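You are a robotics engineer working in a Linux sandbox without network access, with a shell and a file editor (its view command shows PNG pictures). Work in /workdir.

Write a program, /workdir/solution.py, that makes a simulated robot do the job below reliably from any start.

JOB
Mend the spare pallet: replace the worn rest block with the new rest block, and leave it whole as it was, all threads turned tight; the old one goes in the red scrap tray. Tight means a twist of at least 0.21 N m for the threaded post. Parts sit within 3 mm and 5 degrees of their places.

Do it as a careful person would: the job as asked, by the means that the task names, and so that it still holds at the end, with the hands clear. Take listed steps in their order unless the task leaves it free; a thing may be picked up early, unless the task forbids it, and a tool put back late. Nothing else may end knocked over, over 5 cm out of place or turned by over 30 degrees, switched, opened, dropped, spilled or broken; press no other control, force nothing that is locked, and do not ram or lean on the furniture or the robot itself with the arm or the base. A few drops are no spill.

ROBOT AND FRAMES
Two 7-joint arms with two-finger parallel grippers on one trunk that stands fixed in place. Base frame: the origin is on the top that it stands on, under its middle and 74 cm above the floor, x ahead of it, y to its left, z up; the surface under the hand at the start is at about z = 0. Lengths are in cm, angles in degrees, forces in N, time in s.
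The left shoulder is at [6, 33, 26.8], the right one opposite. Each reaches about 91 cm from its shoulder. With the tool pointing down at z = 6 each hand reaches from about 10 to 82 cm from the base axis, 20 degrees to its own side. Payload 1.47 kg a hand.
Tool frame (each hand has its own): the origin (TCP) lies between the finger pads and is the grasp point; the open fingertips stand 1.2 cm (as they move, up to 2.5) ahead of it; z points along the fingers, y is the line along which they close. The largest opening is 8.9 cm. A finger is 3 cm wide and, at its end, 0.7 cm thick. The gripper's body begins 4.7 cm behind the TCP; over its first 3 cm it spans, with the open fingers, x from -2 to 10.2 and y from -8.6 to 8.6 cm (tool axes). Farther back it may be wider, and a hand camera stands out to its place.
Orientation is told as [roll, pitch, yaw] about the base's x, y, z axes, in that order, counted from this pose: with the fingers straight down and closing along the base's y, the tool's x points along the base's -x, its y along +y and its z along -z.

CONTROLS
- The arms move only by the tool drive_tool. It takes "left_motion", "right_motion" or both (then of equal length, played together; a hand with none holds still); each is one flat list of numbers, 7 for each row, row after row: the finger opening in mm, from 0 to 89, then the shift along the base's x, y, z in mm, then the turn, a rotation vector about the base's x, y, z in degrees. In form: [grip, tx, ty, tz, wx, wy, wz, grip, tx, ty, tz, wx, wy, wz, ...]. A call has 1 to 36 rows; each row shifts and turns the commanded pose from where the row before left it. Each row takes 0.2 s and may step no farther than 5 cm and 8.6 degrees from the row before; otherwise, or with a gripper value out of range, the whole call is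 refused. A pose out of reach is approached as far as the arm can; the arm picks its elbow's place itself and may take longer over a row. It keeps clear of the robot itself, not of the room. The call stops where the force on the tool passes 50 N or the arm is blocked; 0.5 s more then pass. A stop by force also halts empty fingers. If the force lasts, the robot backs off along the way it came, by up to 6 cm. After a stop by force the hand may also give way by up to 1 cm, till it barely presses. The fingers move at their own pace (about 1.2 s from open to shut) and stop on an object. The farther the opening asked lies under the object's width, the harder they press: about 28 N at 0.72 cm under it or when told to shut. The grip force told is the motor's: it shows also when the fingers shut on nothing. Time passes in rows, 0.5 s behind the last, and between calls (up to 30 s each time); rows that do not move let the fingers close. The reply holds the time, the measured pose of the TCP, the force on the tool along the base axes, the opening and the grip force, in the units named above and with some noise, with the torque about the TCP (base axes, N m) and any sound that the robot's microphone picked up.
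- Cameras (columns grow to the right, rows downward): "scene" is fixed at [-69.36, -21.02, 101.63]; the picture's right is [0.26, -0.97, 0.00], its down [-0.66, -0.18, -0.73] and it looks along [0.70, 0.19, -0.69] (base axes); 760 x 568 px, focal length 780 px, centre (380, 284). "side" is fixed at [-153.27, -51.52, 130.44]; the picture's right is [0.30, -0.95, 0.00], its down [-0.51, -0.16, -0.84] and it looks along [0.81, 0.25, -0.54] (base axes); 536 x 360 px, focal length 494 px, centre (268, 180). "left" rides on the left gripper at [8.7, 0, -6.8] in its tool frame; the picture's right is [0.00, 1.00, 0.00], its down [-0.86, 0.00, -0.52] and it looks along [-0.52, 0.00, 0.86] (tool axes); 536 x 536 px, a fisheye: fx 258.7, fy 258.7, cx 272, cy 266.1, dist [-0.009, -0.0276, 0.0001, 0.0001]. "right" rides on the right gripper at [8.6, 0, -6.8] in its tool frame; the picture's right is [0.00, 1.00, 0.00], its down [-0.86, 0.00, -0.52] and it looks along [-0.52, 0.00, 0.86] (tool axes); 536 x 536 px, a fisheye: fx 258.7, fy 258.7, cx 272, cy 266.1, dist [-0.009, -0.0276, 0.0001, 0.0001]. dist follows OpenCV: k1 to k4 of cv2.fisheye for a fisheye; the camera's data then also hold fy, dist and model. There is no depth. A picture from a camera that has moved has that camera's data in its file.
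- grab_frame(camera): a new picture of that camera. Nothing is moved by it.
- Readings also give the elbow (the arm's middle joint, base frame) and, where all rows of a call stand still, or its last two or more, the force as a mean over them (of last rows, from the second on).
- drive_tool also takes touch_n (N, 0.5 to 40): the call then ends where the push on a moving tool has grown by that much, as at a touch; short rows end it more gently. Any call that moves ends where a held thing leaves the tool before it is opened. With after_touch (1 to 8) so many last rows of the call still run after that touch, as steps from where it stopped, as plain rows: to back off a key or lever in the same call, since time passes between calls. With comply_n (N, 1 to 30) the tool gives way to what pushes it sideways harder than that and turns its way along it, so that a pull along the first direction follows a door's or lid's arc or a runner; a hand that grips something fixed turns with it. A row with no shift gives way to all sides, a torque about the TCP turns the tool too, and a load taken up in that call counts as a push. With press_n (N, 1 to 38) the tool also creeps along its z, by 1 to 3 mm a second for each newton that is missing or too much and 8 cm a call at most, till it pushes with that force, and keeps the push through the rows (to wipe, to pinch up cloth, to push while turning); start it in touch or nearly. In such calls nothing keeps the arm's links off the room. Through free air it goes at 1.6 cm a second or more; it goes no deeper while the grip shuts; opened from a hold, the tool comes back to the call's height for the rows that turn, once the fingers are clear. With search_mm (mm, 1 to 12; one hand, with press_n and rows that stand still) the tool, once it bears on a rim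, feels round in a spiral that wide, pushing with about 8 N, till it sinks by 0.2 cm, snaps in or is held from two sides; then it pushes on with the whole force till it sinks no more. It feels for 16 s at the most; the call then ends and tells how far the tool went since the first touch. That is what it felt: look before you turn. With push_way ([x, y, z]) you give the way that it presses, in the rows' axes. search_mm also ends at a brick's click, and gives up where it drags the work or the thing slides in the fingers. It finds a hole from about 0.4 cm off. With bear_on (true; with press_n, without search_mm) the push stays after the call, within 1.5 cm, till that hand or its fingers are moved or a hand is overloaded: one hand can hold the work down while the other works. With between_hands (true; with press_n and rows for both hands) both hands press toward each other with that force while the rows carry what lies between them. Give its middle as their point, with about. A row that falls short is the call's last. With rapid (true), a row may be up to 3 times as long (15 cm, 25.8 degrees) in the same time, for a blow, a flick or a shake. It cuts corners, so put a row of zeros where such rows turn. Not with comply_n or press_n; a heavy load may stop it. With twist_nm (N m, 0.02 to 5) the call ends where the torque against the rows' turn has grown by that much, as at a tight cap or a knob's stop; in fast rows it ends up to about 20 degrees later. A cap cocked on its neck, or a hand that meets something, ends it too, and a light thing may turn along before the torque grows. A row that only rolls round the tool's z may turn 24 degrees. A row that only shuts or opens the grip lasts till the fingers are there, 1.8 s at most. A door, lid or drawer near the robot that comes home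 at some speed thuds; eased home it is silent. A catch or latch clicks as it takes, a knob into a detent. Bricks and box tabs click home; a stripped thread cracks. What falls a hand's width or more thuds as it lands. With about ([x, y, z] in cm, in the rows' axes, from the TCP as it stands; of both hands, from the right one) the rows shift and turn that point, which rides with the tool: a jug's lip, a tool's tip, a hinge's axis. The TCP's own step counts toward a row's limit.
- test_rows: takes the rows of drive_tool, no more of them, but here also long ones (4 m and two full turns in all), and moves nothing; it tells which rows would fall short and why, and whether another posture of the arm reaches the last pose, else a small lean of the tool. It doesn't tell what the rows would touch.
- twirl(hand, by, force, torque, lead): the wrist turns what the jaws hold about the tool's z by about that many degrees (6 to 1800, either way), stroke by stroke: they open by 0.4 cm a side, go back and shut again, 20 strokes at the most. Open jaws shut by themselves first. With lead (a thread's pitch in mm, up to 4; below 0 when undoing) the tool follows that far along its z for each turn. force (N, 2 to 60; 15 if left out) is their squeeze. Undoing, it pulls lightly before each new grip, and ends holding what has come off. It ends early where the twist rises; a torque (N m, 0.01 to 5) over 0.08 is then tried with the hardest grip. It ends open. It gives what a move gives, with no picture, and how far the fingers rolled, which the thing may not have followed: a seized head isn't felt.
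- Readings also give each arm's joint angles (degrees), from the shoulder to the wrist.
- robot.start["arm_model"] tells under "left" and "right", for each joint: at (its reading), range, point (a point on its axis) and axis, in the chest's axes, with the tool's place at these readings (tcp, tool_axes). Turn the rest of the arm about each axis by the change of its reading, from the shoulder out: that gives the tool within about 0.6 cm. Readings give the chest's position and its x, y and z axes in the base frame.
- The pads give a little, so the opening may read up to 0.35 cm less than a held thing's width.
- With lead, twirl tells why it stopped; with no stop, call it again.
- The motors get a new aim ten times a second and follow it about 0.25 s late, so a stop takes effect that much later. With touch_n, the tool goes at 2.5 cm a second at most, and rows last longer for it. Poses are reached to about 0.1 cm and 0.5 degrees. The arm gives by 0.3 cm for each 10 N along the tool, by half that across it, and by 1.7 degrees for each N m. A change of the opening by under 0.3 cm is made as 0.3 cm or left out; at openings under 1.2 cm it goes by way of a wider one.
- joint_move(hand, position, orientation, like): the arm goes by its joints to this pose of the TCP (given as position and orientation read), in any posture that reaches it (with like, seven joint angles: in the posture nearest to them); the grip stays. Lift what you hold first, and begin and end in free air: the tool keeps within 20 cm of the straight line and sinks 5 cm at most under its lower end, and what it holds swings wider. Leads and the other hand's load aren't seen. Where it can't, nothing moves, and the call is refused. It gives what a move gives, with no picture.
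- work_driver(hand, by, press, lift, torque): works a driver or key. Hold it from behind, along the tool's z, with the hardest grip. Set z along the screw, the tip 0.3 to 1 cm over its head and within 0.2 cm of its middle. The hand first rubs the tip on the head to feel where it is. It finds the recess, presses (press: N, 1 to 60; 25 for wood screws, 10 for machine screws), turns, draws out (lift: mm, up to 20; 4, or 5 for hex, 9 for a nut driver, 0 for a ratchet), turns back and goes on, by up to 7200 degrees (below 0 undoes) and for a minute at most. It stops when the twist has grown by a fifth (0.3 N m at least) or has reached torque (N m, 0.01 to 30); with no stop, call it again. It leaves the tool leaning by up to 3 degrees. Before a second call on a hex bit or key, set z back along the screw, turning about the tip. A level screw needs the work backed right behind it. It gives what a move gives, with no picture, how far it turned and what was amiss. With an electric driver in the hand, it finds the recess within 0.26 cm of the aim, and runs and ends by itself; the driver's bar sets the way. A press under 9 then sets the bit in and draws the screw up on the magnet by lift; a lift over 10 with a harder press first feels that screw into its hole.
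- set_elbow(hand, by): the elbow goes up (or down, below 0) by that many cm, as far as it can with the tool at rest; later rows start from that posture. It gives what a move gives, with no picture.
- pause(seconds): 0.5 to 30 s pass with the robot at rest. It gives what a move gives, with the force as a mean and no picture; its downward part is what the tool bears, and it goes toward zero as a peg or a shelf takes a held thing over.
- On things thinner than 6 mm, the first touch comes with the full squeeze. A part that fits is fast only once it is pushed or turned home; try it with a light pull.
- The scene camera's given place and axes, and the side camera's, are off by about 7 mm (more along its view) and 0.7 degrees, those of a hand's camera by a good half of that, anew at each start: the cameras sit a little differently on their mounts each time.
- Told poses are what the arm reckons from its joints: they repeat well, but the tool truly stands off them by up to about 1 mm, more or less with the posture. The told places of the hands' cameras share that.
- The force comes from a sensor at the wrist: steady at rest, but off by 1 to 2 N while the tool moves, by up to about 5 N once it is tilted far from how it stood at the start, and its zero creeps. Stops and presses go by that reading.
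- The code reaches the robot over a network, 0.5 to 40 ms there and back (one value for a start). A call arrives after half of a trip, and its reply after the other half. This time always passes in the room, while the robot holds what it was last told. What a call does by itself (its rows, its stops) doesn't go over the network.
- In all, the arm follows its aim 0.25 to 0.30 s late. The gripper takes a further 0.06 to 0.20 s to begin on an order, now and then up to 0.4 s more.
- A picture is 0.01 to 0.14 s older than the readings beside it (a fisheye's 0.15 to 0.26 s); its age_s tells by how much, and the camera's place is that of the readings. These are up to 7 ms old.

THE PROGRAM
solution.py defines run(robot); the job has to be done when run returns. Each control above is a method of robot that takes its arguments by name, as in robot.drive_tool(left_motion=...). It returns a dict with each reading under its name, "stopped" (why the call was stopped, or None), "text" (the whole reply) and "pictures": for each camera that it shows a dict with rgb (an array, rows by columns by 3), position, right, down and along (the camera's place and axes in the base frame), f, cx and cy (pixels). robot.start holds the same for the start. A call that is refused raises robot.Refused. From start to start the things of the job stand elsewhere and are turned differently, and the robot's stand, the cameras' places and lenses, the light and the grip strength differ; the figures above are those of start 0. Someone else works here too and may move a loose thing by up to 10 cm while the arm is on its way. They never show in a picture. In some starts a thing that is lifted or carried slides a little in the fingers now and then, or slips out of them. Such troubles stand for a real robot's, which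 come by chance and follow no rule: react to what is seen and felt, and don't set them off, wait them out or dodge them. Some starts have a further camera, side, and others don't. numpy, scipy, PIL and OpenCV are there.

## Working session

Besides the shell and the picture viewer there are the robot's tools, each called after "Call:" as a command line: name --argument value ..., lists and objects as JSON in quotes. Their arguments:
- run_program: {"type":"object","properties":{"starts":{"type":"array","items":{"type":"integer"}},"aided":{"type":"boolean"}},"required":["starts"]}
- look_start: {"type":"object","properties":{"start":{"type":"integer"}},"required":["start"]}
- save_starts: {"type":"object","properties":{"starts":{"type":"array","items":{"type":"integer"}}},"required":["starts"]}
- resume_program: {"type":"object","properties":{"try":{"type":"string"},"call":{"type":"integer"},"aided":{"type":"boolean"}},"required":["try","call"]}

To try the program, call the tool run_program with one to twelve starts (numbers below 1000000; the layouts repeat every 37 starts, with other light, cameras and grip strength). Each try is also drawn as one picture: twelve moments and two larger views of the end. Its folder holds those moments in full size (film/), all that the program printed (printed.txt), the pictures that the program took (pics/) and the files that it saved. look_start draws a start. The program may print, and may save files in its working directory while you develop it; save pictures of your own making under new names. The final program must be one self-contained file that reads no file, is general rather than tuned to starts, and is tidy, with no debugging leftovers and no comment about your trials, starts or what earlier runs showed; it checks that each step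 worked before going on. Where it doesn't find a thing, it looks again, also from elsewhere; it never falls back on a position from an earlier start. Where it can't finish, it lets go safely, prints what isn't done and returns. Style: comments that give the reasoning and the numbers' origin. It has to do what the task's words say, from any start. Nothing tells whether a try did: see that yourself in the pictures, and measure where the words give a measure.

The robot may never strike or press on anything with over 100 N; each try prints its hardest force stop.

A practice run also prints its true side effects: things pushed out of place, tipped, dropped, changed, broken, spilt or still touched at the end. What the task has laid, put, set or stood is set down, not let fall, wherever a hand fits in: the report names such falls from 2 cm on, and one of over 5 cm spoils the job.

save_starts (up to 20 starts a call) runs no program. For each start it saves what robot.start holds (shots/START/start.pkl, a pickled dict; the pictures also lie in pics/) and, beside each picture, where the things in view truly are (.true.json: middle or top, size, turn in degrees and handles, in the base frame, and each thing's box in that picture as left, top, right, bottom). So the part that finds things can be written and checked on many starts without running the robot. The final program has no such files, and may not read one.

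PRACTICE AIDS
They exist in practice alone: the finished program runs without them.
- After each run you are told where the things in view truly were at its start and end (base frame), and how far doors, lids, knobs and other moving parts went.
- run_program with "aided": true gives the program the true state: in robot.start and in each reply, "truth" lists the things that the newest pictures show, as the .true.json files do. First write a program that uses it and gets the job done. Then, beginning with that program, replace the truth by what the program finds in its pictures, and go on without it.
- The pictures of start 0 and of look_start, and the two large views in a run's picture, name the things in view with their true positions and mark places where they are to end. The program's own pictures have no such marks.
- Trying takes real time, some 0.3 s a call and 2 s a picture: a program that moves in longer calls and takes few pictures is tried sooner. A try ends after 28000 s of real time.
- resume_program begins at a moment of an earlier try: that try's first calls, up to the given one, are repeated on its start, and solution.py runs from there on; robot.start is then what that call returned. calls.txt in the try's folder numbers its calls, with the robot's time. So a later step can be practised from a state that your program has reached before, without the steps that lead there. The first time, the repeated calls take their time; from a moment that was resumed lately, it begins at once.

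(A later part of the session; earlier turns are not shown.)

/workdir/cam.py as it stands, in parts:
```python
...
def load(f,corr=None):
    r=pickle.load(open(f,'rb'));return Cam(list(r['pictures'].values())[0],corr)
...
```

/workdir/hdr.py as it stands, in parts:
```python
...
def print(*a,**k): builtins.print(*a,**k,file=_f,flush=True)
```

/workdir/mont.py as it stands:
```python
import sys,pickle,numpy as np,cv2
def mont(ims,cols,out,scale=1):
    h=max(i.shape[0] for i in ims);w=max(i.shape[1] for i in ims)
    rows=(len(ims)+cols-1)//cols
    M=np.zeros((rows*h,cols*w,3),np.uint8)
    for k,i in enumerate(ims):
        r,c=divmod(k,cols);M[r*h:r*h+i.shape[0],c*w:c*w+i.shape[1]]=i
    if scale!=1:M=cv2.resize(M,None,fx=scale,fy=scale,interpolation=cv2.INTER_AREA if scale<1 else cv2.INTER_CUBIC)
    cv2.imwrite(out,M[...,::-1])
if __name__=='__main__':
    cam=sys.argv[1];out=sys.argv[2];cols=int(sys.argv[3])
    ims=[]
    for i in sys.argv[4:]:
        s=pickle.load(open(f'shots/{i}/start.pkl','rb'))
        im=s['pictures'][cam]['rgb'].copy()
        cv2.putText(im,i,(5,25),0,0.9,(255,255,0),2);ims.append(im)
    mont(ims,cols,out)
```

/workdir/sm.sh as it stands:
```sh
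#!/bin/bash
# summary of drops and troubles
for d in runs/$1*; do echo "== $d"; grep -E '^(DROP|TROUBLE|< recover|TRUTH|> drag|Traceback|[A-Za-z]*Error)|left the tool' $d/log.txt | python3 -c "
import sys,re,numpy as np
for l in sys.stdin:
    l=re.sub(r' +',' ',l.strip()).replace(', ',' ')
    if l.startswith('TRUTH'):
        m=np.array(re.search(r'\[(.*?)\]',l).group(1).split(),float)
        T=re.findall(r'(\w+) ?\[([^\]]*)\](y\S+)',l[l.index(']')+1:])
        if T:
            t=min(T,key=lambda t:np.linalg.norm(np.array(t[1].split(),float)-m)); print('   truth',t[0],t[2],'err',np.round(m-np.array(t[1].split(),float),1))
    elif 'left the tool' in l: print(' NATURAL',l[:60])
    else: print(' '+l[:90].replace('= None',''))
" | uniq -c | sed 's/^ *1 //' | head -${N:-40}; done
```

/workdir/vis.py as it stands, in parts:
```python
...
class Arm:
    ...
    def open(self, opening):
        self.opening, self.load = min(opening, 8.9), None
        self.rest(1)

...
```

Call:
run_program --starts '[100,101,102,103,104,105,106,107,108,109,110,111]' --aided true

```text
start 100: the program ran to its end; ended at 682 s after 447 calls; force stops 0; side effects: none; picture: runs/032_start100/film.png
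truly, at the start (base frame, cm): new rest block middle [9.3, 9.4, 3.3], turned 1.0 degrees; keeper plate middle [27.0, 29.6, 4.1], turned -135.0 degrees; threaded post middle [31.3, 33.8, 11.5], turned -135.0 degrees; threaded post middle [22.8, 25.3, 11.5], turned -135.0 degrees; worn rest block middle [27.0, 29.6, 5.7], turned -135.0 degrees; red scrap tray top [15.8, -5.8, 0.4], turned -160.0 degrees; spare pallet middle [30.7, 25.8, 3.0], turned -135.0 degrees; post stand middle [49.3, 46.7, 1.5], turned -105.0 degrees; leaflet middle [51.6, 9.0, 13.3], turned -142.0 degrees
truly, at the end (base frame, cm): new rest block middle [27.0, 29.6, 5.7], turned 45.0 degrees; keeper plate middle [27.1, 29.6, 4.1], turned -135.0 degrees; threaded post middle [31.2, 33.8, 11.4], turned -122.0 degrees; threaded post middle [22.8, 25.3, 11.4], turned -165.0 degrees; worn rest block middle [16.0, -6.0, 3.7], turned 111.0 degrees; red scrap tray top [15.8, -5.8, 0.4], turned -160.0 degrees; spare pallet middle [30.7, 25.8, 3.0], turned -135.0 degrees; leaflet middle [51.6, 9.0, 13.3], turned -142.0 degrees; post stand middle [49.3, 46.7, 1.5], turned -105.0 degrees
The pallet is mended.

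start 101: the program ran to its end; ended at 774 s after 516 calls; force stops 0; side effects: none; picture: runs/032_start101/film.png
truly, at the start (base frame, cm): new rest block middle [37.7, -54.5, 3.3], turned -160.0 degrees; keeper plate middle [27.0, -29.6, 4.1], turned -45.0 degrees; threaded post middle [22.8, -25.3, 11.5], turned -45.0 degrees; threaded post middle [31.3, -33.8, 11.5], turned -45.0 degrees; worn rest block middle [27.0, -29.6, 5.7], turned -45.0 degrees; red scrap tray top [54.6, -49.9, 0.4], turned -39.0 degrees; leaflet middle [43.9, -5.0, 13.3], turned -44.0 degrees; spare pallet middle [30.7, -25.8, 3.0], turned -45.0 degrees; scrap tray middle [54.6, -49.9, 2.5], turned -39.0 degrees; post stand middle [7.3, -12.5, 1.5], turned -55.0 degrees
truly, at the end (base frame, cm): new rest block middle [27.0, -29.5, 5.7], turned 135.0 degrees; keeper plate middle [26.9, -29.5, 4.1], turned -45.0 degrees; threaded post middle [22.7, -25.3, 11.4], turned -35.0 degrees; threaded post middle [31.2, -33.8, 11.4], turned -139.0 degrees; worn rest block middle [54.7, -49.8, 3.7], turned -99.0 degrees; red scrap tray top [54.6, -49.9, 0.4], turned -39.0 degrees; spare pallet middle [30.7, -25.8, 3.0], turned -45.0 degrees; leaflet middle [43.9, -5.0, 13.3], turned -44.0 degrees; post stand middle [7.3, -12.5, 1.5], turned -55.0 degrees; scrap tray middle [54.6, -49.9, 2.5], turned -39.0 degrees
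Trouble to screw post 1 on: it sits too far askew in the fingers to be turned.
Trouble to screw post 1 on: it sits too far askew in the fingers to be turned.
The pallet is mended.

start 102: the program ran to its end; ended at 683 s after 455 calls; force stops 0; side effects: none; picture: runs/032_start102/film.png
truly, at the start (base frame, cm): new rest block middle [35.4, -50.7, 3.3], turned 42.0 degrees; keeper plate middle [27.0, -29.6, 4.1], turned -45.0 degrees; threaded post middle [22.8, -25.3, 11.5], turned -45.0 degrees; threaded post middle [31.3, -33.8, 11.5], turned -45.0 degrees; worn rest block middle [27.0, -29.6, 5.7], turned -45.0 degrees; red scrap tray top [52.1, -45.2, 0.4], turned -46.0 degrees; leaflet middle [58.7, -7.2, 13.3], turned -30.0 degrees; spare pallet middle [30.7, -25.8, 3.0], turned -45.0 degrees; scrap tray middle [52.1, -45.2, 2.5], turned -46.0 degrees; post stand middle [7.2, -10.8, 1.5], turned -51.0 degrees
truly, at the end (base frame, cm): new rest block middle [27.0, -29.6, 5.7], turned -45.0 degrees; keeper plate middle [27.0, -29.5, 4.1], turned -45.0 degrees; threaded post middle [22.8, -25.3, 11.4], turned -99.0 degrees; threaded post middle [31.2, -33.8, 11.4], turned -141.0 degrees; worn rest block middle [51.9, -45.2, 3.7], turned 14.0 degrees; red scrap tray top [52.1, -45.2, 0.4], turned -46.0 degrees; spare pallet middle [30.7, -25.9, 3.0], turned -45.0 degrees; post stand middle [7.2, -10.8, 1.5], turned -51.0 degrees; scrap tray middle [52.1, -45.2, 2.5], turned -46.0 degrees; leaflet middle [58.7, -7.2, 13.3], turned -30.0 degrees
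The pallet is mended.

start 103: the program ran to its end; ended at 694 s after 472 calls; force stops 0; side effects: none; picture: runs/032_start103/film.png
truly, at the start (base frame, cm): new rest block middle [5.6, 14.9, 3.3], turned -106.0 degrees; keeper plate middle [27.0, 22.5, 4.1], turned -135.0 degrees; threaded post middle [31.3, 26.7, 11.5], turned -135.0 degrees; threaded post middle [22.8, 18.2, 11.5], turned -135.0 degrees; worn rest block middle [27.0, 22.5, 5.7], turned -135.0 degrees; red scrap tray top [15.1, -7.4, 0.4], turned -103.0 degrees; post stand middle [53.1, 32.0, 1.5], turned -117.0 degrees; spare pallet middle [30.7, 18.8, 3.0], turned -135.0 degrees; leaflet middle [50.0, -2.8, 13.3], turned -135.0 degrees
truly, at the end (base frame, cm): new rest block middle [27.0, 22.5, 5.7], turned 45.0 degrees; keeper plate middle [27.1, 22.5, 4.1], turned -135.0 degrees; threaded post middle [31.3, 26.7, 11.4], turned -143.0 degrees; threaded post middle [22.8, 18.2, 11.4], turned -177.0 degrees; worn rest block middle [15.2, -7.5, 3.7], turned 137.0 degrees; red scrap tray top [15.1, -7.4, 0.4], turned -103.0 degrees; spare pallet middle [30.7, 18.8, 3.0], turned -135.0 degrees; leaflet middle [50.0, -2.8, 13.3], turned -135.0 degrees; post stand middle [53.1, 32.0, 1.5], turned -117.0 degrees; scrap tray middle [15.1, -7.4, 2.5], turned -103.0 degrees
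The pallet is mended.

start 104: the program ran to its end; ended at 739 s after 482 calls; force stops 0; side effects: none; picture: runs/032_start104/film.png
truly, at the start (base frame, cm): new rest block middle [29.5, -48.6, 3.3], turned -11.0 degrees; keeper plate middle [27.0, -29.6, 4.1], turned -45.0 degrees; threaded post middle [22.8, -25.3, 11.5], turned -45.0 degrees; threaded post middle [31.3, -33.8, 11.5], turned -45.0 degrees; worn rest block middle [27.0, -29.6, 5.7], turned -45.0 degrees; red scrap tray top [51.0, -48.6, 0.4], turned -75.0 degrees; leaflet middle [52.1, -1.7, 13.3], turned -43.0 degrees; scrap tray middle [51.0, -48.6, 2.5], turned -75.0 degrees; spare pallet middle [30.7, -25.8, 3.0], turned -45.0 degrees; post stand middle [7.2, -18.3, 1.5], turned -61.0 degrees
truly, at the end (base frame, cm): new rest block middle [27.0, -29.6, 5.7], turned -45.0 degrees; keeper plate middle [27.0, -29.5, 4.1], turned -45.0 degrees; threaded post middle [22.8, -25.3, 11.4], turned 22.0 degrees; threaded post middle [31.2, -33.8, 11.4], turned -143.0 degrees; worn rest block middle [51.0, -48.7, 3.7], turned -14.0 degrees; red scrap tray top [51.0, -48.6, 0.4], turned -75.0 degrees; spare pallet middle [30.7, -25.8, 3.0], turned -45.0 degrees; post stand middle [7.2, -18.3, 1.5], turned -61.0 degrees; scrap tray middle [51.0, -48.6, 2.5], turned -75.0 degrees; leaflet middle [52.1, -1.7, 13.3], turned -43.0 degrees
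Trouble to take post 1 off: it slipped out of the fingers.
The pallet is mended.

start 105: the program ran to its end; ended at 935 s after 572 calls; force stops 0; side effects: none; picture: runs/032_start105/film.png
truly, at the start (base frame, cm): new rest block middle [9.8, 9.7, 3.3], turned 164.0 degrees; keeper plate middle [23.5, 26.0, 4.1], turned -135.0 degrees; threaded post middle [27.7, 30.3, 11.5], turned -135.0 degrees; threaded post middle [19.2, 21.8, 11.5], turned -135.0 degrees; worn rest block middle [23.5, 26.0, 5.7], turned -135.0 degrees; red scrap tray top [15.7, -6.4, 0.4], turned -148.0 degrees; post stand middle [32.7, 49.0, 1.5], turned -126.0 degrees
truly, at the end (base frame, cm): new rest block middle [23.3, 26.2, 5.7], turned -135.0 degrees; keeper plate middle [23.3, 26.1, 4.1], turned -136.0 degrees; threaded post middle [27.6, 30.4, 11.4], turned -132.0 degrees; threaded post middle [19.1, 22.0, 11.4], turned -161.0 degrees; worn rest block middle [15.7, -5.9, 3.7], turned 122.0 degrees; red scrap tray top [15.7, -6.4, 0.4], turned -148.0 degrees; spare pallet middle [27.0, 22.5, 3.0], turned -135.0 degrees; post stand middle [32.7, 49.0, 1.5], turned -126.0 degrees; leaflet middle [57.2, 9.3, 13.3], turned -144.0 degrees; scrap tray middle [15.7, -6.4, 2.5], turned -148.0 degrees
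Trouble to screw post 2 on: it is not where it was.
Trouble to screw post 2 on: the hand could not get round it.
Trouble to screw post 2 on: it sits too far askew in the fingers to be turned.
The pallet is mended.

start 106: the program ran to its end; ended at 702 s after 440 calls; force stops 0; side effects: none; picture: runs/032_start106/film.png
truly, at the start (base frame, cm): new rest block middle [24.5, -49.2, 3.3], turned -105.0 degrees; keeper plate middle [27.0, -29.6, 4.1], turned -45.0 degrees; threaded post middle [22.8, -25.3, 11.5], turned -45.0 degrees; threaded post middle [31.3, -33.8, 11.5], turned -45.0 degrees; worn rest block middle [27.0, -29.6, 5.7], turned -45.0 degrees; red scrap tray top [60.0, -40.1, 0.4], turned -62.0 degrees; leaflet middle [44.5, -1.6, 13.3], turned -29.0 degrees; scrap tray middle [60.0, -40.1, 2.5], turned -62.0 degrees; spare pallet middle [30.7, -25.8, 3.0], turned -45.0 degrees; post stand middle [12.1, -13.8, 1.5], turned -27.0 degrees
truly, at the end (base frame, cm): new rest block middle [27.0, -29.6, 5.7], turned -45.0 degrees; keeper plate middle [27.1, -29.6, 4.1], turned -44.0 degrees; threaded post middle [22.8, -25.3, 11.4], turned -96.0 degrees; threaded post middle [31.3, -33.8, 11.4], turned -138.0 degrees; worn rest block middle [60.1, -40.1, 3.7], turned 27.0 degrees; red scrap tray top [60.0, -40.1, 0.4], turned -62.0 degrees; spare pallet middle [30.7, -25.8, 3.0], turned -45.0 degrees; post stand middle [12.1, -13.8, 1.5], turned -27.0 degrees; leaflet middle [44.5, -1.6, 13.3], turned -29.0 degrees; scrap tray middle [60.0, -40.1, 2.5], turned -62.0 degrees
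The pallet is mended.

start 107: the program ran to its end; ended at 867 s after 608 calls; force stops 0; side effects: none; picture: runs/032_start107/film.png
truly, at the start (base frame, cm): new rest block middle [5.1, 12.3, 3.3], turned 163.0 degrees; keeper plate middle [27.0, 29.6, 4.1], turned -135.0 degrees; threaded post middle [31.3, 33.8, 11.5], turned -135.0 degrees; threaded post middle [22.8, 25.3, 11.5], turned -135.0 degrees; worn rest block middle [27.0, 29.6, 5.7], turned -135.0 degrees; red scrap tray top [17.9, -2.8, 0.4], turned -122.0 degrees; post stand middle [50.3, 45.2, 1.5], turned -157.0 degrees; spare pallet middle [30.7, 25.8, 3.0], turned -135.0 degrees
truly, at the end (base frame, cm): new rest block middle [27.0, 29.6, 5.7], turned -135.0 degrees; keeper plate middle [26.9, 29.6, 4.1], turned -135.0 degrees; threaded post middle [31.2, 33.9, 11.4], turned -50.0 degrees; threaded post middle [22.7, 25.4, 11.4], turned -159.0 degrees; worn rest block middle [17.8, -2.6, 3.7], turned 148.0 degrees; red scrap tray top [17.9, -2.8, 0.4], turned -122.0 degrees; spare pallet middle [30.7, 25.9, 3.0], turned -135.0 degrees; post stand middle [50.3, 45.2, 1.5], turned -157.0 degrees; scrap tray middle [17.9, -2.8, 2.5], turned -122.0 degrees
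Trouble to take post 1 off: it slipped out of the fingers.
Trouble to put the new block on: it slipped out of the fingers.
Trouble to put the new block on: it slipped out of the fingers.
Trouble to put the keeper plate back: it has moved.
Trouble to put the keeper plate back: it has moved.
The pallet is mended.

start 108: the program ran to its end; ended at 731 s after 489 calls; force stops 0; side effects: none; picture: runs/032_start108/film.png
truly, at the start (base frame, cm): new rest block middle [21.0, 2.9, 3.3], turned -168.0 degrees; keeper plate middle [23.2, 25.0, 4.1], turned -90.0 degrees; threaded post middle [23.2, 31.0, 11.5], turned -90.0 degrees; threaded post middle [23.2, 19.0, 11.5], turned -90.0 degrees; worn rest block middle [23.2, 25.0, 5.7], turned -90.0 degrees; red scrap tray top [50.0, 1.7, 0.4], turned -60.0 degrees; leaflet middle [51.5, 37.2, 13.3], turned -96.0 degrees; scrap tray middle [50.0, 1.7, 2.5], turned -60.0 degrees; post stand middle [18.5, 46.8, 1.5], turned -83.0 degrees; spare pallet middle [28.5, 25.0, 3.0], turned -90.0 degrees
truly, at the end (base frame, cm): new rest block middle [23.2, 25.0, 5.7], turned -90.0 degrees; keeper plate middle [23.2, 25.0, 4.1], turned -90.0 degrees; threaded post middle [23.1, 31.0, 11.4], turned -133.0 degrees; threaded post middle [23.1, 19.0, 11.4], turned 150.0 degrees; worn rest block middle [49.8, 2.0, 3.7], turned 0.0 degrees; red scrap tray top [50.0, 1.7, 0.4], turned -60.0 degrees; spare pallet middle [28.4, 25.0, 3.0], turned -90.0 degrees; leaflet middle [51.5, 37.2, 13.3], turned -96.0 degrees; post stand middle [18.5, 46.8, 1.5], turned -83.0 degrees; scrap tray middle [50.0, 1.7, 2.5], turned -60.0 degrees
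Trouble to put the keeper plate back: it has moved.
Trouble to put the keeper plate back: it has moved.
The pallet is mended.

start 109: the program ran to its end; ended at 713 s after 469 calls; force stops 0; side effects: none; picture: runs/032_start109/film.png
truly, at the start (base frame, cm): new rest block middle [29.1, -47.4, 3.3], turned -58.0 degrees; keeper plate middle [27.0, -29.6, 4.1], turned -45.0 degrees; threaded post middle [22.8, -25.3, 11.5], turned -45.0 degrees; threaded post middle [31.3, -33.8, 11.5], turned -45.0 degrees; worn rest block middle [27.0, -29.6, 5.7], turned -45.0 degrees; red scrap tray top [50.1, -44.1, 0.4], turned -21.0 degrees; leaflet middle [55.2, -6.9, 13.3], turned -40.0 degrees; scrap tray middle [50.1, -44.1, 2.5], turned -21.0 degrees; spare pallet middle [30.7, -25.8, 3.0], turned -45.0 degrees; post stand middle [12.9, -8.4, 1.5], turned -73.0 degrees
truly, at the end (base frame, cm): new rest block middle [27.0, -29.5, 5.7], turned -45.0 degrees; keeper plate middle [27.1, -29.6, 4.1], turned -45.0 degrees; threaded post middle [22.8, -25.3, 11.4], turned -97.0 degrees; threaded post middle [31.3, -33.8, 11.4], turned -144.0 degrees; worn rest block middle [50.1, -44.0, 3.7], turned -51.0 degrees; red scrap tray top [50.1, -44.1, 0.4], turned -21.0 degrees; spare pallet middle [30.7, -25.8, 3.0], turned -45.0 degrees; post stand middle [12.9, -8.4, 1.5], turned -73.0 degrees; scrap tray middle [50.1, -44.1, 2.5], turned -21.0 degrees; leaflet middle [55.2, -6.9, 13.3], turned -40.0 degrees
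Trouble to put the new block on: it is not where it was.
The pallet is mended.

start 110: the program ran to its end; ended at 668 s after 443 calls; force stops 0; side effects: none; picture: runs/032_start110/film.png
truly, at the start (base frame, cm): new rest block middle [11.0, 8.9, 3.3], turned -113.0 degrees; keeper plate middle [27.0, 22.5, 4.1], turned -135.0 degrees; threaded post middle [31.3, 26.7, 11.5], turned -135.0 degrees; threaded post middle [22.8, 18.2, 11.5], turned -135.0 degrees; worn rest block middle [27.0, 22.5, 5.7], turned -135.0 degrees; red scrap tray top [13.7, -9.7, 0.4], turned -142.0 degrees; leaflet middle [56.8, 0.1, 13.3], turned -146.0 degrees; post stand middle [49.0, 29.4, 1.5], turned -139.0 degrees
truly, at the end (base frame, cm): new rest block middle [27.0, 22.5, 5.7], turned -135.0 degrees; keeper plate middle [26.9, 22.5, 4.1], turned -135.0 degrees; threaded post middle [31.2, 26.7, 11.4], turned -138.0 degrees; threaded post middle [22.7, 18.2, 11.4], turned -179.0 degrees; worn rest block middle [13.6, -9.8, 3.7], turned 129.0 degrees; red scrap tray top [13.7, -9.7, 0.4], turned -142.0 degrees; spare pallet middle [30.7, 18.8, 3.0], turned -135.0 degrees; post stand middle [49.0, 29.4, 1.5], turned -139.0 degrees; leaflet middle [56.8, 0.1, 13.3], turned -146.0 degrees; scrap tray middle [13.7, -9.7, 2.5], turned -142.0 degrees
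The pallet is mended.

start 111: the program ran to its end; ended at 660 s after 426 calls; force stops 0; side effects: none; picture: runs/032_start111/film.png
truly, at the start (base frame, cm): new rest block middle [3.9, 13.3, 3.3], turned -126.0 degrees; keeper plate middle [27.0, 22.5, 4.1], turned -135.0 degrees; threaded post middle [31.3, 26.7, 11.5], turned -135.0 degrees; threaded post middle [22.8, 18.2, 11.5], turned -135.0 degrees; worn rest block middle [27.0, 22.5, 5.7], turned -135.0 degrees; red scrap tray top [12.1, -10.8, 0.4], turned -119.0 degrees; post stand middle [41.9, 44.0, 1.5], turned -171.0 degrees; leaflet middle [54.8, 3.6, 13.3], turned -122.0 degrees
truly, at the end (base frame, cm): new rest block middle [26.9, 22.6, 5.7], turned 45.0 degrees; keeper plate middle [26.9, 22.5, 4.1], turned -134.0 degrees; threaded post middle [31.2, 26.8, 11.4], turned -136.0 degrees; threaded post middle [22.7, 18.3, 11.4], turned -179.0 degrees; worn rest block middle [11.7, -10.5, 3.7], turned 122.0 degrees; red scrap tray top [12.1, -10.8, 0.4], turned -119.0 degrees; spare pallet middle [30.7, 18.9, 3.0], turned -135.0 degrees; post stand middle [41.9, 44.0, 1.5], turned -171.0 degrees; leaflet middle [54.8, 3.6, 13.3], turned -122.0 degrees; scrap tray middle [12.1, -10.8, 2.5], turned -119.0 degrees
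The pallet is mended.
```

```bash
cd /workdir && ./sm.sh 032 | grep -v '^==.*\(100\|102\|103\|106\|110\|111\)'; f=runs/032_start108/log.txt; n=$(grep -n 'attempt put the keeper plate back' $f | head -1 | cut -d: -f1); sed -n "$n,$((n+75))p" $f | grep -v 'test_rows\|drift' | sed -e 's/ q \[[^]]*\]//; s/, / /g; s/  */ /g' | cut -c1-170
```

```text
== runs/032_start101
      2  TROUBLE it sits too far askew in the fingers to be turned
== runs/032_start104
 NATURAL #72 t131.6 n19 [23.11 -24.2 21.4] [-0.3 -0.2 -30.4] F [-0.1 
 TROUBLE it slipped out of the fingers
   truth thre y64.0t0 err [ 0.  -0.1 -0. ]
 < recover <post [ 22.82 -25.35 5.13]y-49.6t0.0>  cpu2.2
== runs/032_start105
 TROUBLE it is not where it was
   truth thre y48.0t90 err [ 0.1  0.3 -0. ]
 < recover <post [-9.16 16.31 1.5 ]y-41.2t90.1>  cpu2.1
 > drag <post [-9.16 16.31 1.5 ]y-41.2t90.1>
 TROUBLE the hand could not get round it
   truth thre y49.0t90 err [ 0.1  0.3 -0. ]
 < recover <post [-11.73 16.71 1.5 ]y-40.5t90.1>  cpu1.5
 TROUBLE it sits too far askew in the fingers to be turned
== runs/032_start107
 NATURAL #70 t111.5 n20 [33.92 37.12 19.05] [0.0 0.2 -41.8] F [-0.1 0
 TROUBLE it slipped out of the fingers
   truth thre y-59.0t105 err [0.1 0.  0. ]
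 < recover <post [34.61 37.16 4.99]y-134.9t105.1>  cpu2.0
 NATURAL #217 t331.2 n24 [10.14 12.51 9.38] [0.1 0.0 169.0] F [-0.5 -
 TROUBLE it slipped out of the fingers
   truth new y163.0t0 err [0.1 0.2 0. ]
 < recover <new block [ 7.09 12.16 0. ]y163.1t0.0>  cpu3.2
 NATURAL #244 t366.9 n23 [11.57 12.72 9.21] [0.3 -0.5 172.4] F [-0.3 
 TROUBLE it slipped out of the fingers
   truth new y163.0t0 err [0.2 0.2 0. ]
 < recover <new block [ 7.36 12.3 0. ]y163.1t0.0>  cpu3.8
      2  TROUBLE it has moved
== runs/032_start108
      2  TROUBLE it has moved
== runs/032_start109
 TROUBLE it is not where it was
   truth new y-58.0t0 err [ 0.1 -0.1  0. ]
 < recover <new block [ 36.37 -51.96 0. ]y121.8t0.0>  cpu3.1
> attempt put the keeper plate back <keeper plate [31.13 54.97 0. ]y-60.3t0.0>
< choose <keeper plate [31.13 54.97 0. ]y-60.3t0.0> = (<grip w5.4 [0. 0. 2.37] lean0 c0.4> [23.06 25.05 3.6 ]y-89.9t0.0) 
> take <keeper plate [31.13 54.97 0. ]y-60.3t0.0> <grip w5.4 [0. 0. 2.37] lean0 c0.4>
 #195 t313.3 n1 [23.28 24.98 17.11] [0.0 -0.5 179.9] F [0.24 0.45 -0.07] T 0.0 w 7.63 0.1 e [-10 51 44] 
 #197 t316.6 n13 [31.03 54.96 11.35] [-0.1 0.1 119.4] F [0.17 0.87 -0.29] T 0.0 w 7.63 0.1 e [-11 52 42] 
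 #198 ELBOW t318.5 [31.11 54.94 11.27] [-0.1 0.1 119.3] e [2.31 32.99 56.29] None t: 318.5 left_position: [31.11 54.94 11.27] left_orientation: [-0.1 0.1 119.3] left_forc
 #199 picture
< confirm <keeper plate [31.15 54.96 0. ]y-60.3t0.0> = 0.02 
 #200 t319.3 n1 [31.2 54.99 9.4] [-0.2 0.1 119.4] F [0.3 0.5 0.7] T 0.0 w 7.63 0.0 e [4 34 57] 
 #201 t323.3 n17 touch_n=5 [31.08 54.96 2.29] [-0.1 0.1 119.3] F [0.16 0.47 0.03] T -0.01 w 7.63 0.1 e [11 37 56] 
 #202 picture
< confirm <keeper plate [33.04 52.23 0. ]y-60.3t0.0> = 3.32 
 #203 t324.7 n4 [32.98 52.25 11.38] [-0.3 0.0 119.3] F [0.5 0.6 -0.1] T -0.01 w 7.63 0.1 e [2 33 56] 
TROUBLE it has moved
!! take it has moved
> let_go
 #204 t325.4 n1 [32.97 52.29 11.33] [-0.1 0.1 119.4] F [0.2 0.42 0.01] T 0.0 w 7.63 0.0 e [2 33 56] 
 #205 t328.6 n13 touch_n=15 [32.98 52.23 17.32] [-0.2 0.1 119.3] F [0.1 0.2 0.1] T 0.0 w 7.63 0.1 e [-1 32 56] 
< let_go = None 
< choose <keeper plate [33.04 52.23 0. ]y-60.3t0.0> = (<grip w5.4 [0. 0. 2.37] lean0 c0.4> [23.06 25.05 3.6 ]y-89.9t0.0) 
> take <keeper plate [33.04 52.23 0. ]y-60.3t0.0> <grip w5.4 [0. 0. 2.37] lean0 c0.4>
 #209 t329.6 n1 [32.97 52.24 17.3] [-0.1 0.1 119.3] F [0.14 0.44 0.03] T 0.0 w 7.63 0.0 e [-1 32 56] 
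 #211 t330.9 n4 [32.99 52.25 11.34] [-0.1 0.1 119.4] F [0.5 0.56 -0.33] T 0.0 w 7.63 0.0 e [2 33 56] 
 #212 picture
< confirm <keeper plate [33.53 51.36 0. ]y-60.4t0.0> = 0.99 
 #213 t331.8 n1 [33.47 51.34 9.27] [-0.1 0.1 119.3] F [0.3 0.5 -0.1] T -0.01 w 7.63 0.1 e [4 34 57] 
 #214 t335.7 n17 touch_n=5 [33.47 51.39 2.21] [-0.1 0.1 119.3] F [0.22 0.47 0.24] T 0.0 w 7.63 0.0 e [11 36 56] 
 #215 picture
< confirm <keeper plate [34.73 49.26 0. ]y-60.3t0.0> = 2.42 
 #216 t337.1 n4 [34.66 49.25 11.2] [-0.2 0.1 119.3] F [0.3 0.3 -0.1] T 0.0 w 7.63 0.2 e [2 33 56] 
TROUBLE it has moved
!! take it has moved
> let_go
 #217 t337.9 n1 [34.65 49.24 11.24] [-0.1 0.1 119.4] F [0.14 0.37 0.11] T 0.0 w 7.63 0.0 e [2 33 56] 
 #218 t341.0 n13 touch_n=15 [34.69 49.3 17.23] [-0.2 0.1 119.3] F [0.3 0.4 0.0] T 0.0 w 7.63 0.0 e [-1 32 56] 
< let_go = None 
< choose <keeper plate [34.73 49.26 0. ]y-60.3t0.0> = (<grip w5.4 [0. 0. 2.37] lean0 c0.4> [23.06 25.05 3.6 ]y-89.9t0.0) 
> take <keeper plate [34.73 49.26 0. ]y-60.3t0.0> <grip w5.4 [0. 0. 2.37] lean0 c0.4>
 #222 t341.9 n1 [34.67 49.3 17.19] [-0.1 0.1 119.4] F [0.2 0.46 0.12] T -0.01 w 7.63 0.0 e [-1 32 56] 
 #224 t343.3 n4 [34.7 49.28 11.24] [-0.1 0.1 119.3] F [0.45 0.53 -0.22] T -0.01 w 7.63 0.0 e [2 33 56] 
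 #225 picture
< confirm <keeper plate [34.72 49.27 0. ]y-60.4t0.0> = 0.02 
 #226 t344.1 n1 [34.63 49.24 9.23] [0.0 0.1 119.4] F [0.1 0.5 0.0] T 0.0 w 7.63 0.0 e [4 33 56] 
 #227 t348.1 n17 touch_n=5 [34.68 49.26 2.18] [-0.1 0.1 119.3] F [0.19 0.49 0.23] T -0.01 w 7.63 0.1 e [11 36 56] 
 #228 picture
< confirm <keeper plate [34.66 49.33 0. ]y-60.4t0.0> = 0.09 
 #229 t349.9 n3 [34.7 49.29 2.26] [-0.2 0.1 119.3] F [-0.15 0.33 2.1] T 0.06 w 5.4 27.9 e [11 36 56] 
 #230 t351.2 n4 touch_n=12 [34.68 49.28 3.73] [-0.1 0.1 119.4] F [0.1 0.4 -1.6] T -0.01 w 5.4 27.6 e [9 35 56] 
< take <keeper plate [34.66 49.33 0. ]y-60.4t0.0 hand [-0.06 0.02 2.26]y-0.3t179.8> = None 
> fit_on <keeper plate [34.66 49.33 0. ]y-60.4t0.0 hand [-0.06 0.02 2.26]y-0.3t179.8> [23.06 25.05 3.6 ]y-89.9t0.0
 #232 t356.7 n24 [23.04 25.02 12.56] [-0.2 0.3 89.7] F [-0.23 0.45 -1.53] T -0.01 w 5.4 27.8 e [-16 39 45] 
 #233 picture
< sight_load <keeper plate [34.66 49.33 0. ]y-60.4t0.0 hand [0.08 0.19 2.29]y-0.1t179.8> = view 
< fit_pallet = [23.02 25.08 2.4 ]y-90.0t0.0 
< check_pallet = None pallet [23.06 25.05 2.4 ]y-89.9t0.0 
 #234 t357.6 n1 [23.21 25.15 12.38] [-0.2 0.4 89.8] F [0.0 0.8 -1.7] T -0.02 w 5.4 27.9 e [-16 39 46] 
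 #235 t358.7 n3 [23.19 25.16 11.63] [-0.2 0.3 89.7] F [0.0 0.4 -1.8] T -0.01 w 5.4 28.3 e [-16 39 46] 
 #236 t360.3 n5 [23.2 25.1 11.83] [-0.2 -0.2 90.0] F [0.0 0.6 -1.3] T -0.01 w 5.4 27.9 e [-16 39 46] 
 #237 t361.8 n5 [23.3 25.16 11.71] [-0.5 0.2 90.0] F [0.3 0.7 -1.4] T -0.01 w 5.4 28.0 e [-16 39 46] 
 #238 t364.4 n22 touch_n=5 [23.27 25.1 11.0] [-0.5 0.2 90.1] F [0.1 0.5 -1.5] T -0.01 w 5.4 27.6 e [1 62 33] STOP row 4 (left hand): the force on the tool changed by as m
```

```bash
cd /workdir && f=runs/032_start101/log.txt; n=$(grep -n 'attempt screw post 1' $f | head -1 | cut -d: -f1); sed -n "$n,$((n+125))p" $f | grep -v 'test_rows\|drift\|pallet' | sed -e 's/ q \[[^]]*\]//; s/, / /g; s/  */ /g' | cut -c1-170; cat u10.py
```

```text
> attempt screw post 1 on <post [19.86 -6.44 0. ]y-120.0t0.0>
> run_in <post [19.86 -6.44 0. ]y-120.0t0.0>
< choose <post [19.86 -6.44 0. ]y-120.0t0.0> = (<grip w3.0 [ 0. 0. 11.7] lean0 c0.0> [ 22.74 -25.24 4.6 ]y-165.2t0.0) 
> take <post [19.86 -6.44 0. ]y-120.0t0.0> <grip w3.0 [ 0. 0. 11.7] lean0 c0.0>
 #223 t363.8 n1 [26.93 -29.44 14.95] [0.1 0.1 135.0] F [0.25 0.07 -0.09] T -0.01 w 5.17 0.0 e [-15 -30 48] 
 #225 t367.5 n15 [19.92 -6.44 18.66] [0.3 -0.1 -119.8] F [0.12 0.33 0.0] T 0.0 w 5.17 0.0 e [-6 -39 54] 
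 #226 picture
< confirm <post [19.91 -6.43 0. ]y-120.0t0.0> = 0.05 
 #227 t368.4 n1 [19.95 -6.4 16.69] [0.3 -0.1 -119.8] F [0.3 0.2 0.3] T 0.0 w 5.17 0.0 e [-5 -38 54] 
 #228 t371.5 n13 touch_n=5 [19.98 -6.45 11.7] [0.3 -0.1 -119.8] F [0.32 0.15 0.06] T -0.01 w 5.17 0.0 e [-2 -36 55] 
 #229 picture
< confirm <post [19.89 -6.41 0. ]y-120.0t0.0> = 0.03 
 #230 t373.4 n3 [19.99 -6.45 11.71] [0.4 -0.1 -119.8] F [0.31 0.08 0.24] T 0.0 w 2.95 26.0 e [-2 -36 55] 
 #231 t374.8 n4 touch_n=12 [19.94 -6.37 13.31] [0.3 -0.1 -119.8] F [0.2 -0.2 -1.4] T -0.01 w 2.95 25.2 e [-3 -37 55] 
< take <post [19.89 -6.41 0. ]y-120.0t0.0 hand [ 0. -0.19 11.71]y-179.8t179.6> = None 
> fit_on <post [19.89 -6.41 0. ]y-120.0t0.0 hand [ 0. -0.19 11.71]y-179.8t179.6> [ 22.74 -25.24 4.6 ]y-25.7t0.0
 #233 t379.0 n18 [22.78 -25.15 19.31] [0.4 -0.4 -25.4] F [0.52 0.15 -1.52] T 0.0 w 2.92 26.1 e [-12 -51 43] 
 #234 picture
< sight_load <post [19.89 -6.41 0. ]y-120.0t0.0 hand [ 4.23 -0.43 12.31]y-178.7t156.1> = view 
TROUBLE it sits too far askew in the fingers to be turned
!! fit_on it sits too far askew in the fingers to be turned
!! run_in it sits too far askew in the fingers to be turned
> let_go
 #235 t381.3 n7 touch_n=12 [22.84 -25.12 21.28] [0.4 -0.4 -25.4] F [0.25 0.0 -1.21] T -0.01 w 2.92 25.8 e [-11 -51 43] 
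 #236 picture
< sight_load <post [19.89 -6.41 0. ]y-120.0t0.0 hand [ 5.38 -0.57 14.64]y-178.7t156.1> = view 
< choose <post [ 17.87 -23.28 6.59]y-26.5t23.5 hand [ 5.38 -0.57 14.64]y-178.7t156.1> = (<grip w3.0 [-1. -0.02 15.58] lean24 c0.0> [19.97 -6.49 0. ]y-90.0t0.0) 
> set_down <post [ 17.87 -23.28 6.59]y-26.5t23.5 hand [ 5.38 -0.57 14.64]y-178.7t156.1> [19.97 -6.49 0. ]y-90.0t0.0
 #240 t386.3 n19 [20.01 -5.51 17.14] [2.1 -23.8 -89.4] F [0.2 0.8 -0.9] T -0.02 w 2.92 25.7 e [4 -32 56] 
 #241 picture
< sight_load <post [ 17.87 -23.28 6.59]y-26.5t23.5 hand [ 5.53 -0.1 14.73]y-178.7t156.2> = view 
 #242 t387.4 n1 [20.07 -5.62 17.31] [0.4 -23.7 -88.7] F [0.4 0.4 -0.9] T -0.03 w 2.92 25.6 e [4 -32 56] 
 #243 t389.5 n11 touch_n=3 [20.06 -5.65 15.71] [0.4 -23.8 -88.7] F [0.2 0.7 0.6] T -0.01 w 2.92 25.2 e [5 -31 56] STOP row 8 (right hand): the force on the tool changed b
> release <post [ 17.87 -23.28 6.59]y-26.5t23.5 hand [ 5.53 -0.1 14.73]y-178.7t156.2> 0.00
 #244 t390.6 n1 [20.06 -5.65 15.7] [0.4 -23.8 -88.7] F [0.29 0.71 0.47] T -0.01 w 4.36 0.2 e [5 -31 56] 
 #245 t393.0 n9 [19.89 -1.99 23.97] [0.4 -23.8 -88.7] F [0.22 0.58 0.44] T -0.02 w 4.36 0.1 e [5 -31 57] 
 #246 picture
< confirm <post [20.04 -6.56 0. ]y-89.7t0.0> = 0.05 
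< release <post [20.04 -6.56 0. ]y-89.7t0.0> = None 
< set_down <post [20.04 -6.56 0. ]y-89.7t0.0> = None 
 #247 t393.9 n1 [19.89 -2.0 23.97] [0.4 -23.8 -88.7] F [0.29 0.65 0.29] T -0.02 w 4.36 0.1 e [5 -31 57] 
 #248 t397.1 n13 touch_n=15 [19.8 0.49 29.39] [0.4 -23.7 -88.6] F [0.4 1.0 0.2] T -0.02 w 4.36 0.0 e [6 -30 56] 
< let_go = None 
> run_in <post [20.04 -6.56 0. ]y-89.7t0.0>
< choose <post [20.04 -6.56 0. ]y-89.7t0.0> = (<grip w3.0 [ 0. 0. 11.7] lean0 c0.0> [ 22.74 -25.24 4.6 ]y-135.2t0.0) 
> take <post [20.04 -6.56 0. ]y-89.7t0.0> <grip w3.0 [ 0. 0. 11.7] lean0 c0.0>
 #252 t398.8 n1 [19.8 0.48 29.38] [0.4 -23.8 -88.7] F [0.35 0.75 0.35] T -0.02 w 5.17 0.0 e [6 -30 56] 
 #254 t400.8 n7 [20.05 -6.52 18.64] [0.0 0.1 -119.7] F [0.38 0.0 -0.35] T 0.0 w 5.17 0.1 e [-3 -40 54] 
 #255 picture
< confirm <post [20.06 -6.56 0. ]y-89.7t0.0> = 0.02 
 #256 t401.6 n1 [20.08 -6.42 16.69] [0.0 0.0 -119.7] F [0.3 0.0 0.1] T -0.01 w 5.17 0.0 e [-3 -40 55] 
 #257 t404.8 n13 touch_n=5 [20.07 -6.42 11.75] [0.0 0.1 -119.7] F [0.44 0.12 -0.03] T 0.0 w 5.17 0.0 e [-1 -37 56] 
 #258 picture
< confirm <post [20.05 -6.59 0. ]y-89.7t0.0> = 0.03 
 #259 t406.9 n3 [20.08 -6.42 11.76] [0.0 0.1 -119.7] F [0.42 0.06 0.19] T 0.0 w 2.95 25.4 e [-1 -37 56] 
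 #260 t408.2 n4 touch_n=12 [20.01 -6.48 13.26] [0.0 0.1 -119.7] F [0.3 0.3 -1.0] T -0.01 w 2.95 25.4 e [-1 -38 55] 
< take <post [20.05 -6.59 0. ]y-89.7t0.0 hand [-0.18 0.06 11.76]y150.0t179.9> = None 
> fit_on <post [20.05 -6.59 0. ]y-89.7t0.0 hand [-0.18 0.06 11.76]y150.0t179.9> [ 22.74 -25.24 4.6 ]y5.0t0.0
 #262 t413.1 n21 [22.53 -25.16 19.32] [-0.3 0.3 -24.9] F [0.37 0.35 -1.19] T 0.0 w 2.95 25.8 e [-10 -53 43] 
 #263 picture
< sight_load <post [20.05 -6.59 0. ]y-89.7t0.0 hand [ 3.76 -0.9 14.77]y148.2t161.5> = view 
TROUBLE it sits too far askew in the fingers to be turned
!! fit_on it sits too far askew in the fingers to be turned
!! run_in it sits too far askew in the fingers to be turned
> let_go
 #264 t415.4 n7 touch_n=12 [22.53 -25.18 21.37] [-0.4 0.2 -24.9] F [0.3 0.2 -1.22] T 0.0 w 2.95 25.3 e [-10 -53 43] 
 #265 picture
< sight_load <post [20.05 -6.59 0. ]y-89.7t0.0 hand [ 3.78 -0.91 14.78]y148.2t161.5> = view 
< choose <post [ 18.63 -24.49 6.61]y6.9t18.8 hand [ 3.78 -0.91 14.78]y148.2t161.5> = (<grip w3.0 [-0.91 0.43 15.25] lean18 c0.0> [19.97 -6.49 0. ]y-60.0t0.0) 
> set_down <post [ 18.63 -24.49 6.61]y6.9t18.8 hand [ 3.78 -0.91 14.78]y148.2t161.5> [19.97 -6.49 0. ]y-60.0t0.0
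 #269 t420.5 n20 [19.8 -5.38 16.87] [3.8 -18.0 -91.6] F [0.12 0.62 -1.02] T -0.02 w 2.95 26.0 e [3 -34 56] 
 #270 picture
< sight_load <post [ 18.63 -24.49 6.61]y6.9t18.8 hand [ 3.79 -0.93 14.73]y148.2t161.5> = view 
 #271 t421.5 n1 [19.91 -5.4 16.83] [3.8 -18.0 -91.6] F [0.7 0.5 -1.0] T -0.04 w 2.95 25.2 e [3 -34 56] 
 #272 t423.7 n11 touch_n=3 [19.87 -5.4 15.13] [3.8 -18.0 -91.6] F [0.2 0.3 0.9] T -0.02 w 2.95 25.1 e [4 -33 56] STOP row 8 (right hand): the force on the tool changed by
> release <post [ 18.63 -24.49 6.61]y6.9t18.8 hand [ 3.79 -0.93 14.73]y148.2t161.5> 0.00
 #273 t424.9 n1 [19.88 -5.4 15.12] [3.8 -18.0 -91.6] F [0.23 0.52 0.47] T -0.02 w 4.36 0.2 e [4 -33 56] 
 #274 t427.2 n9 [19.35 -2.64 23.63] [3.8 -18.0 -91.6] F [0.36 0.56 0.35] T -0.03 w 4.36 0.0 e [3 -34 56] 
 #275 picture
< confirm <post [19.87 -6.32 0. ]y-60.1t0.0> = 0.05 
< release <post [19.87 -6.32 0. ]y-60.1t0.0> = None 
< set_down <post [19.87 -6.32 0. ]y-60.1t0.0> = None 
 #276 t428.1 n1 [19.35 -2.65 23.62] [3.8 -18.0 -91.6] F [0.44 0.57 0.23] T -0.02 w 4.36 0.0 e [3 -34 56] 
 #277 t431.2 n13 touch_n=15 [18.99 -0.86 29.37] [3.8 -18.0 -91.6] F [0.2 0.6 0.0] T -0.03 w 4.36 0.1 e [3 -33 56] 
< let_go = None 
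> run_in <post [19.87 -6.32 0. ]y-60.1t0.0>
< choose <post [19.87 -6.32 0. ]y-60.1t0.0> = (<grip w3.0 [ 0. 0. 11.7] lean0 c0.0> [ 22.74 -25.24 4.6 ]y-105.2t0.0) 
> take <post [19.87 -6.32 0. ]y-60.1t0.0> <grip w3.0 [ 0. 0. 11.7] lean0 c0.0>
 #281 t432.9 n1 [18.99 -0.86 29.34] [3.8 -18.0 -91.6] F [0.4 0.45 0.1] T -0.03 w 5.17 0.1 e [3 -33 56] 
 #283 t435.0 n7 [19.82 -6.39 18.7] [0.0 0.0 -120.0] F [0.57 0.07 -0.27] T -0.01 w 5.17 0.1 e [-3 -41 54] 
 #284 picture
< confirm <post [19.83 -6.32 0. ]y-60.1t0.0> = 0.04 
 #285 t435.8 n1 [19.78 -6.35 16.69] [0.0 -0.1 -120.0] F [0.3 -0.4 -0.3] T 0.0 w 5.17 0.0 e [-2 -40 55] 
 #286 t439.0 n13 touch_n=5 [19.84 -6.4 11.77] [0.0 -0.1 -120.0] F [0.57 0.13 0.11] T 0.0 w 5.17 0.0 e [0 -38 56] 
 #287 picture
< confirm <post [19.89 -6.36 0. ]y-60.1t0.0> = 0.07 
from dv import *
import sys
ims=[]
for a in sys.argv[1:]:
    run,n=a.split(':')
    if n=='f': ims.append(cv2.resize(cv2.imread(sorted(glob.glob(f'runs/{run}/film/11_*'))[0])[...,::-1],(600,536))); continue
    if n.startswith('-'): n=sorted(glob.glob(f'runs/{run}/p[0-9]*.pkl'))[int(n)][-7:-4]
    v=lp(run,int(n)); its=[]
    for nm,p,h in v.parts:
        sh=POST if nm=='post' else KEEPER if 'keeper' in nm else TRAY if 'tray' in nm else BLOCK
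        its.append((sh,p if h is None else v.tool@h))
    ims.append(draw(v,its,1))
mont(ims,3,'v/a.png',1)
```

```bash
cd /workdir && cat dv.py | head -40; python3 - <<'EOF'
import pickle,glob
for run,ns in (('032_start108',(199,202,212,215,225,228)),):
    for n in ns:
        d=pickle.load(open(f'runs/{run}/p{n:03d}.pkl','rb'))
        print(n,[(t['centre'],t['yaw']) for t in d['truth'] if 'keeper' in t['name']])
EOF
grep -B12 'TROUBLE it has moved' runs/032_start107/log.txt | grep 'confirm\|picture'; python3 u10.py 032_start108:199 032_start108:202 032_start108:212 032_start108:215 032_start108:225 032_start108:228
```

```text
from vis import *
import pickle,glob,time
from mont import mont
np.set_printoptions(suppress=True,linewidth=200,precision=2)
def toolpose(r,h): return frame(r[h+'_position'],Rotation.from_euler('xyz',r[h+'_orientation'],degrees=True).as_matrix()@np.diag([-1,1,-1.]))
def ld(f,mount=np.zeros(6)):
    r=pickle.load(open(f,'rb'));(h,p),=r['pictures'].items()
    v=View(p,mount,toolpose(r['reading'],h),r['reading'][h+'_gripper_width']) if h in('left','right') else View(p)
    v.rgb=p['rgb'];v.truth={t['name']:t for t in r.get('truth',[])};v.all=r.get('truth',[]);v.tool=toolpose(r['reading'],h) if h in('left','right') else None
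    return v
def draw(v,items,s=1):
    im=cv2.resize(v.rgb,None,fx=s,fy=s,interpolation=cv2.INTER_CUBIC).copy()
    e=cv2.morphologyEx(cv2.resize(v.valid,None,fx=s,fy=s,interpolation=cv2.INTER_NEAREST),cv2.MORPH_GRADIENT,np.ones((2,2)));im[e>0]=(255,0,255)
    for sh,T in items:
        if T is None: continue
        for p in outline(sh,T,v)[1]: cv2.circle(im,tuple(int(round(x)) for x in (p+.5)*s-.5),1,(0,255,0),-1)
    return im
def lp(run,n):
    d=pickle.load(open(f'runs/{run}/p{n:03d}.pkl','rb'));p=d['p'];p['rgb']=cv2.imdecode(p['rgb'],1)
    v=View(p,d['mount'],d['tool'],d['w']);v.rgb=p['rgb'];v.tool=d['tool'];v.all=d['truth'] or [];v.truth={t['name']:t for t in v.all};v.pallet=d['pallet'];v.parts=d['parts'];return v
def F(T): return None if T is None else f"{T[:3,3]}y{bearing(T[:3,0]):.1f}t{tilt(T):.1f}"
199 [([31.3, 54.9, 0.5], -60.0)]
202 [([34.9, 49.2, 0.5], -60.0)]
212 [([34.9, 49.2, 0.5], -60.0)]
215 [([34.9, 49.2, 0.5], -60.0)]
225 [([34.9, 49.2, 0.5], -60.0)]
228 [([34.9, 49.2, 0.5], -60.0)]
  #286 picture
< confirm <keeper plate [25.97 46.71  0.  ]y-135.5t0.0> = 0.03  
  #289 picture
< confirm <keeper plate [27.26 48.39  0.  ]y-135.6t0.0> = 2.12  
  #299 picture
< confirm <keeper plate [27.87 49.08  0.  ]y-135.6t0.0> = 0.92  
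  #302 picture
< confirm <keeper plate [29.6  50.71  0.  ]y-135.6t0.0> = 2.38  
```

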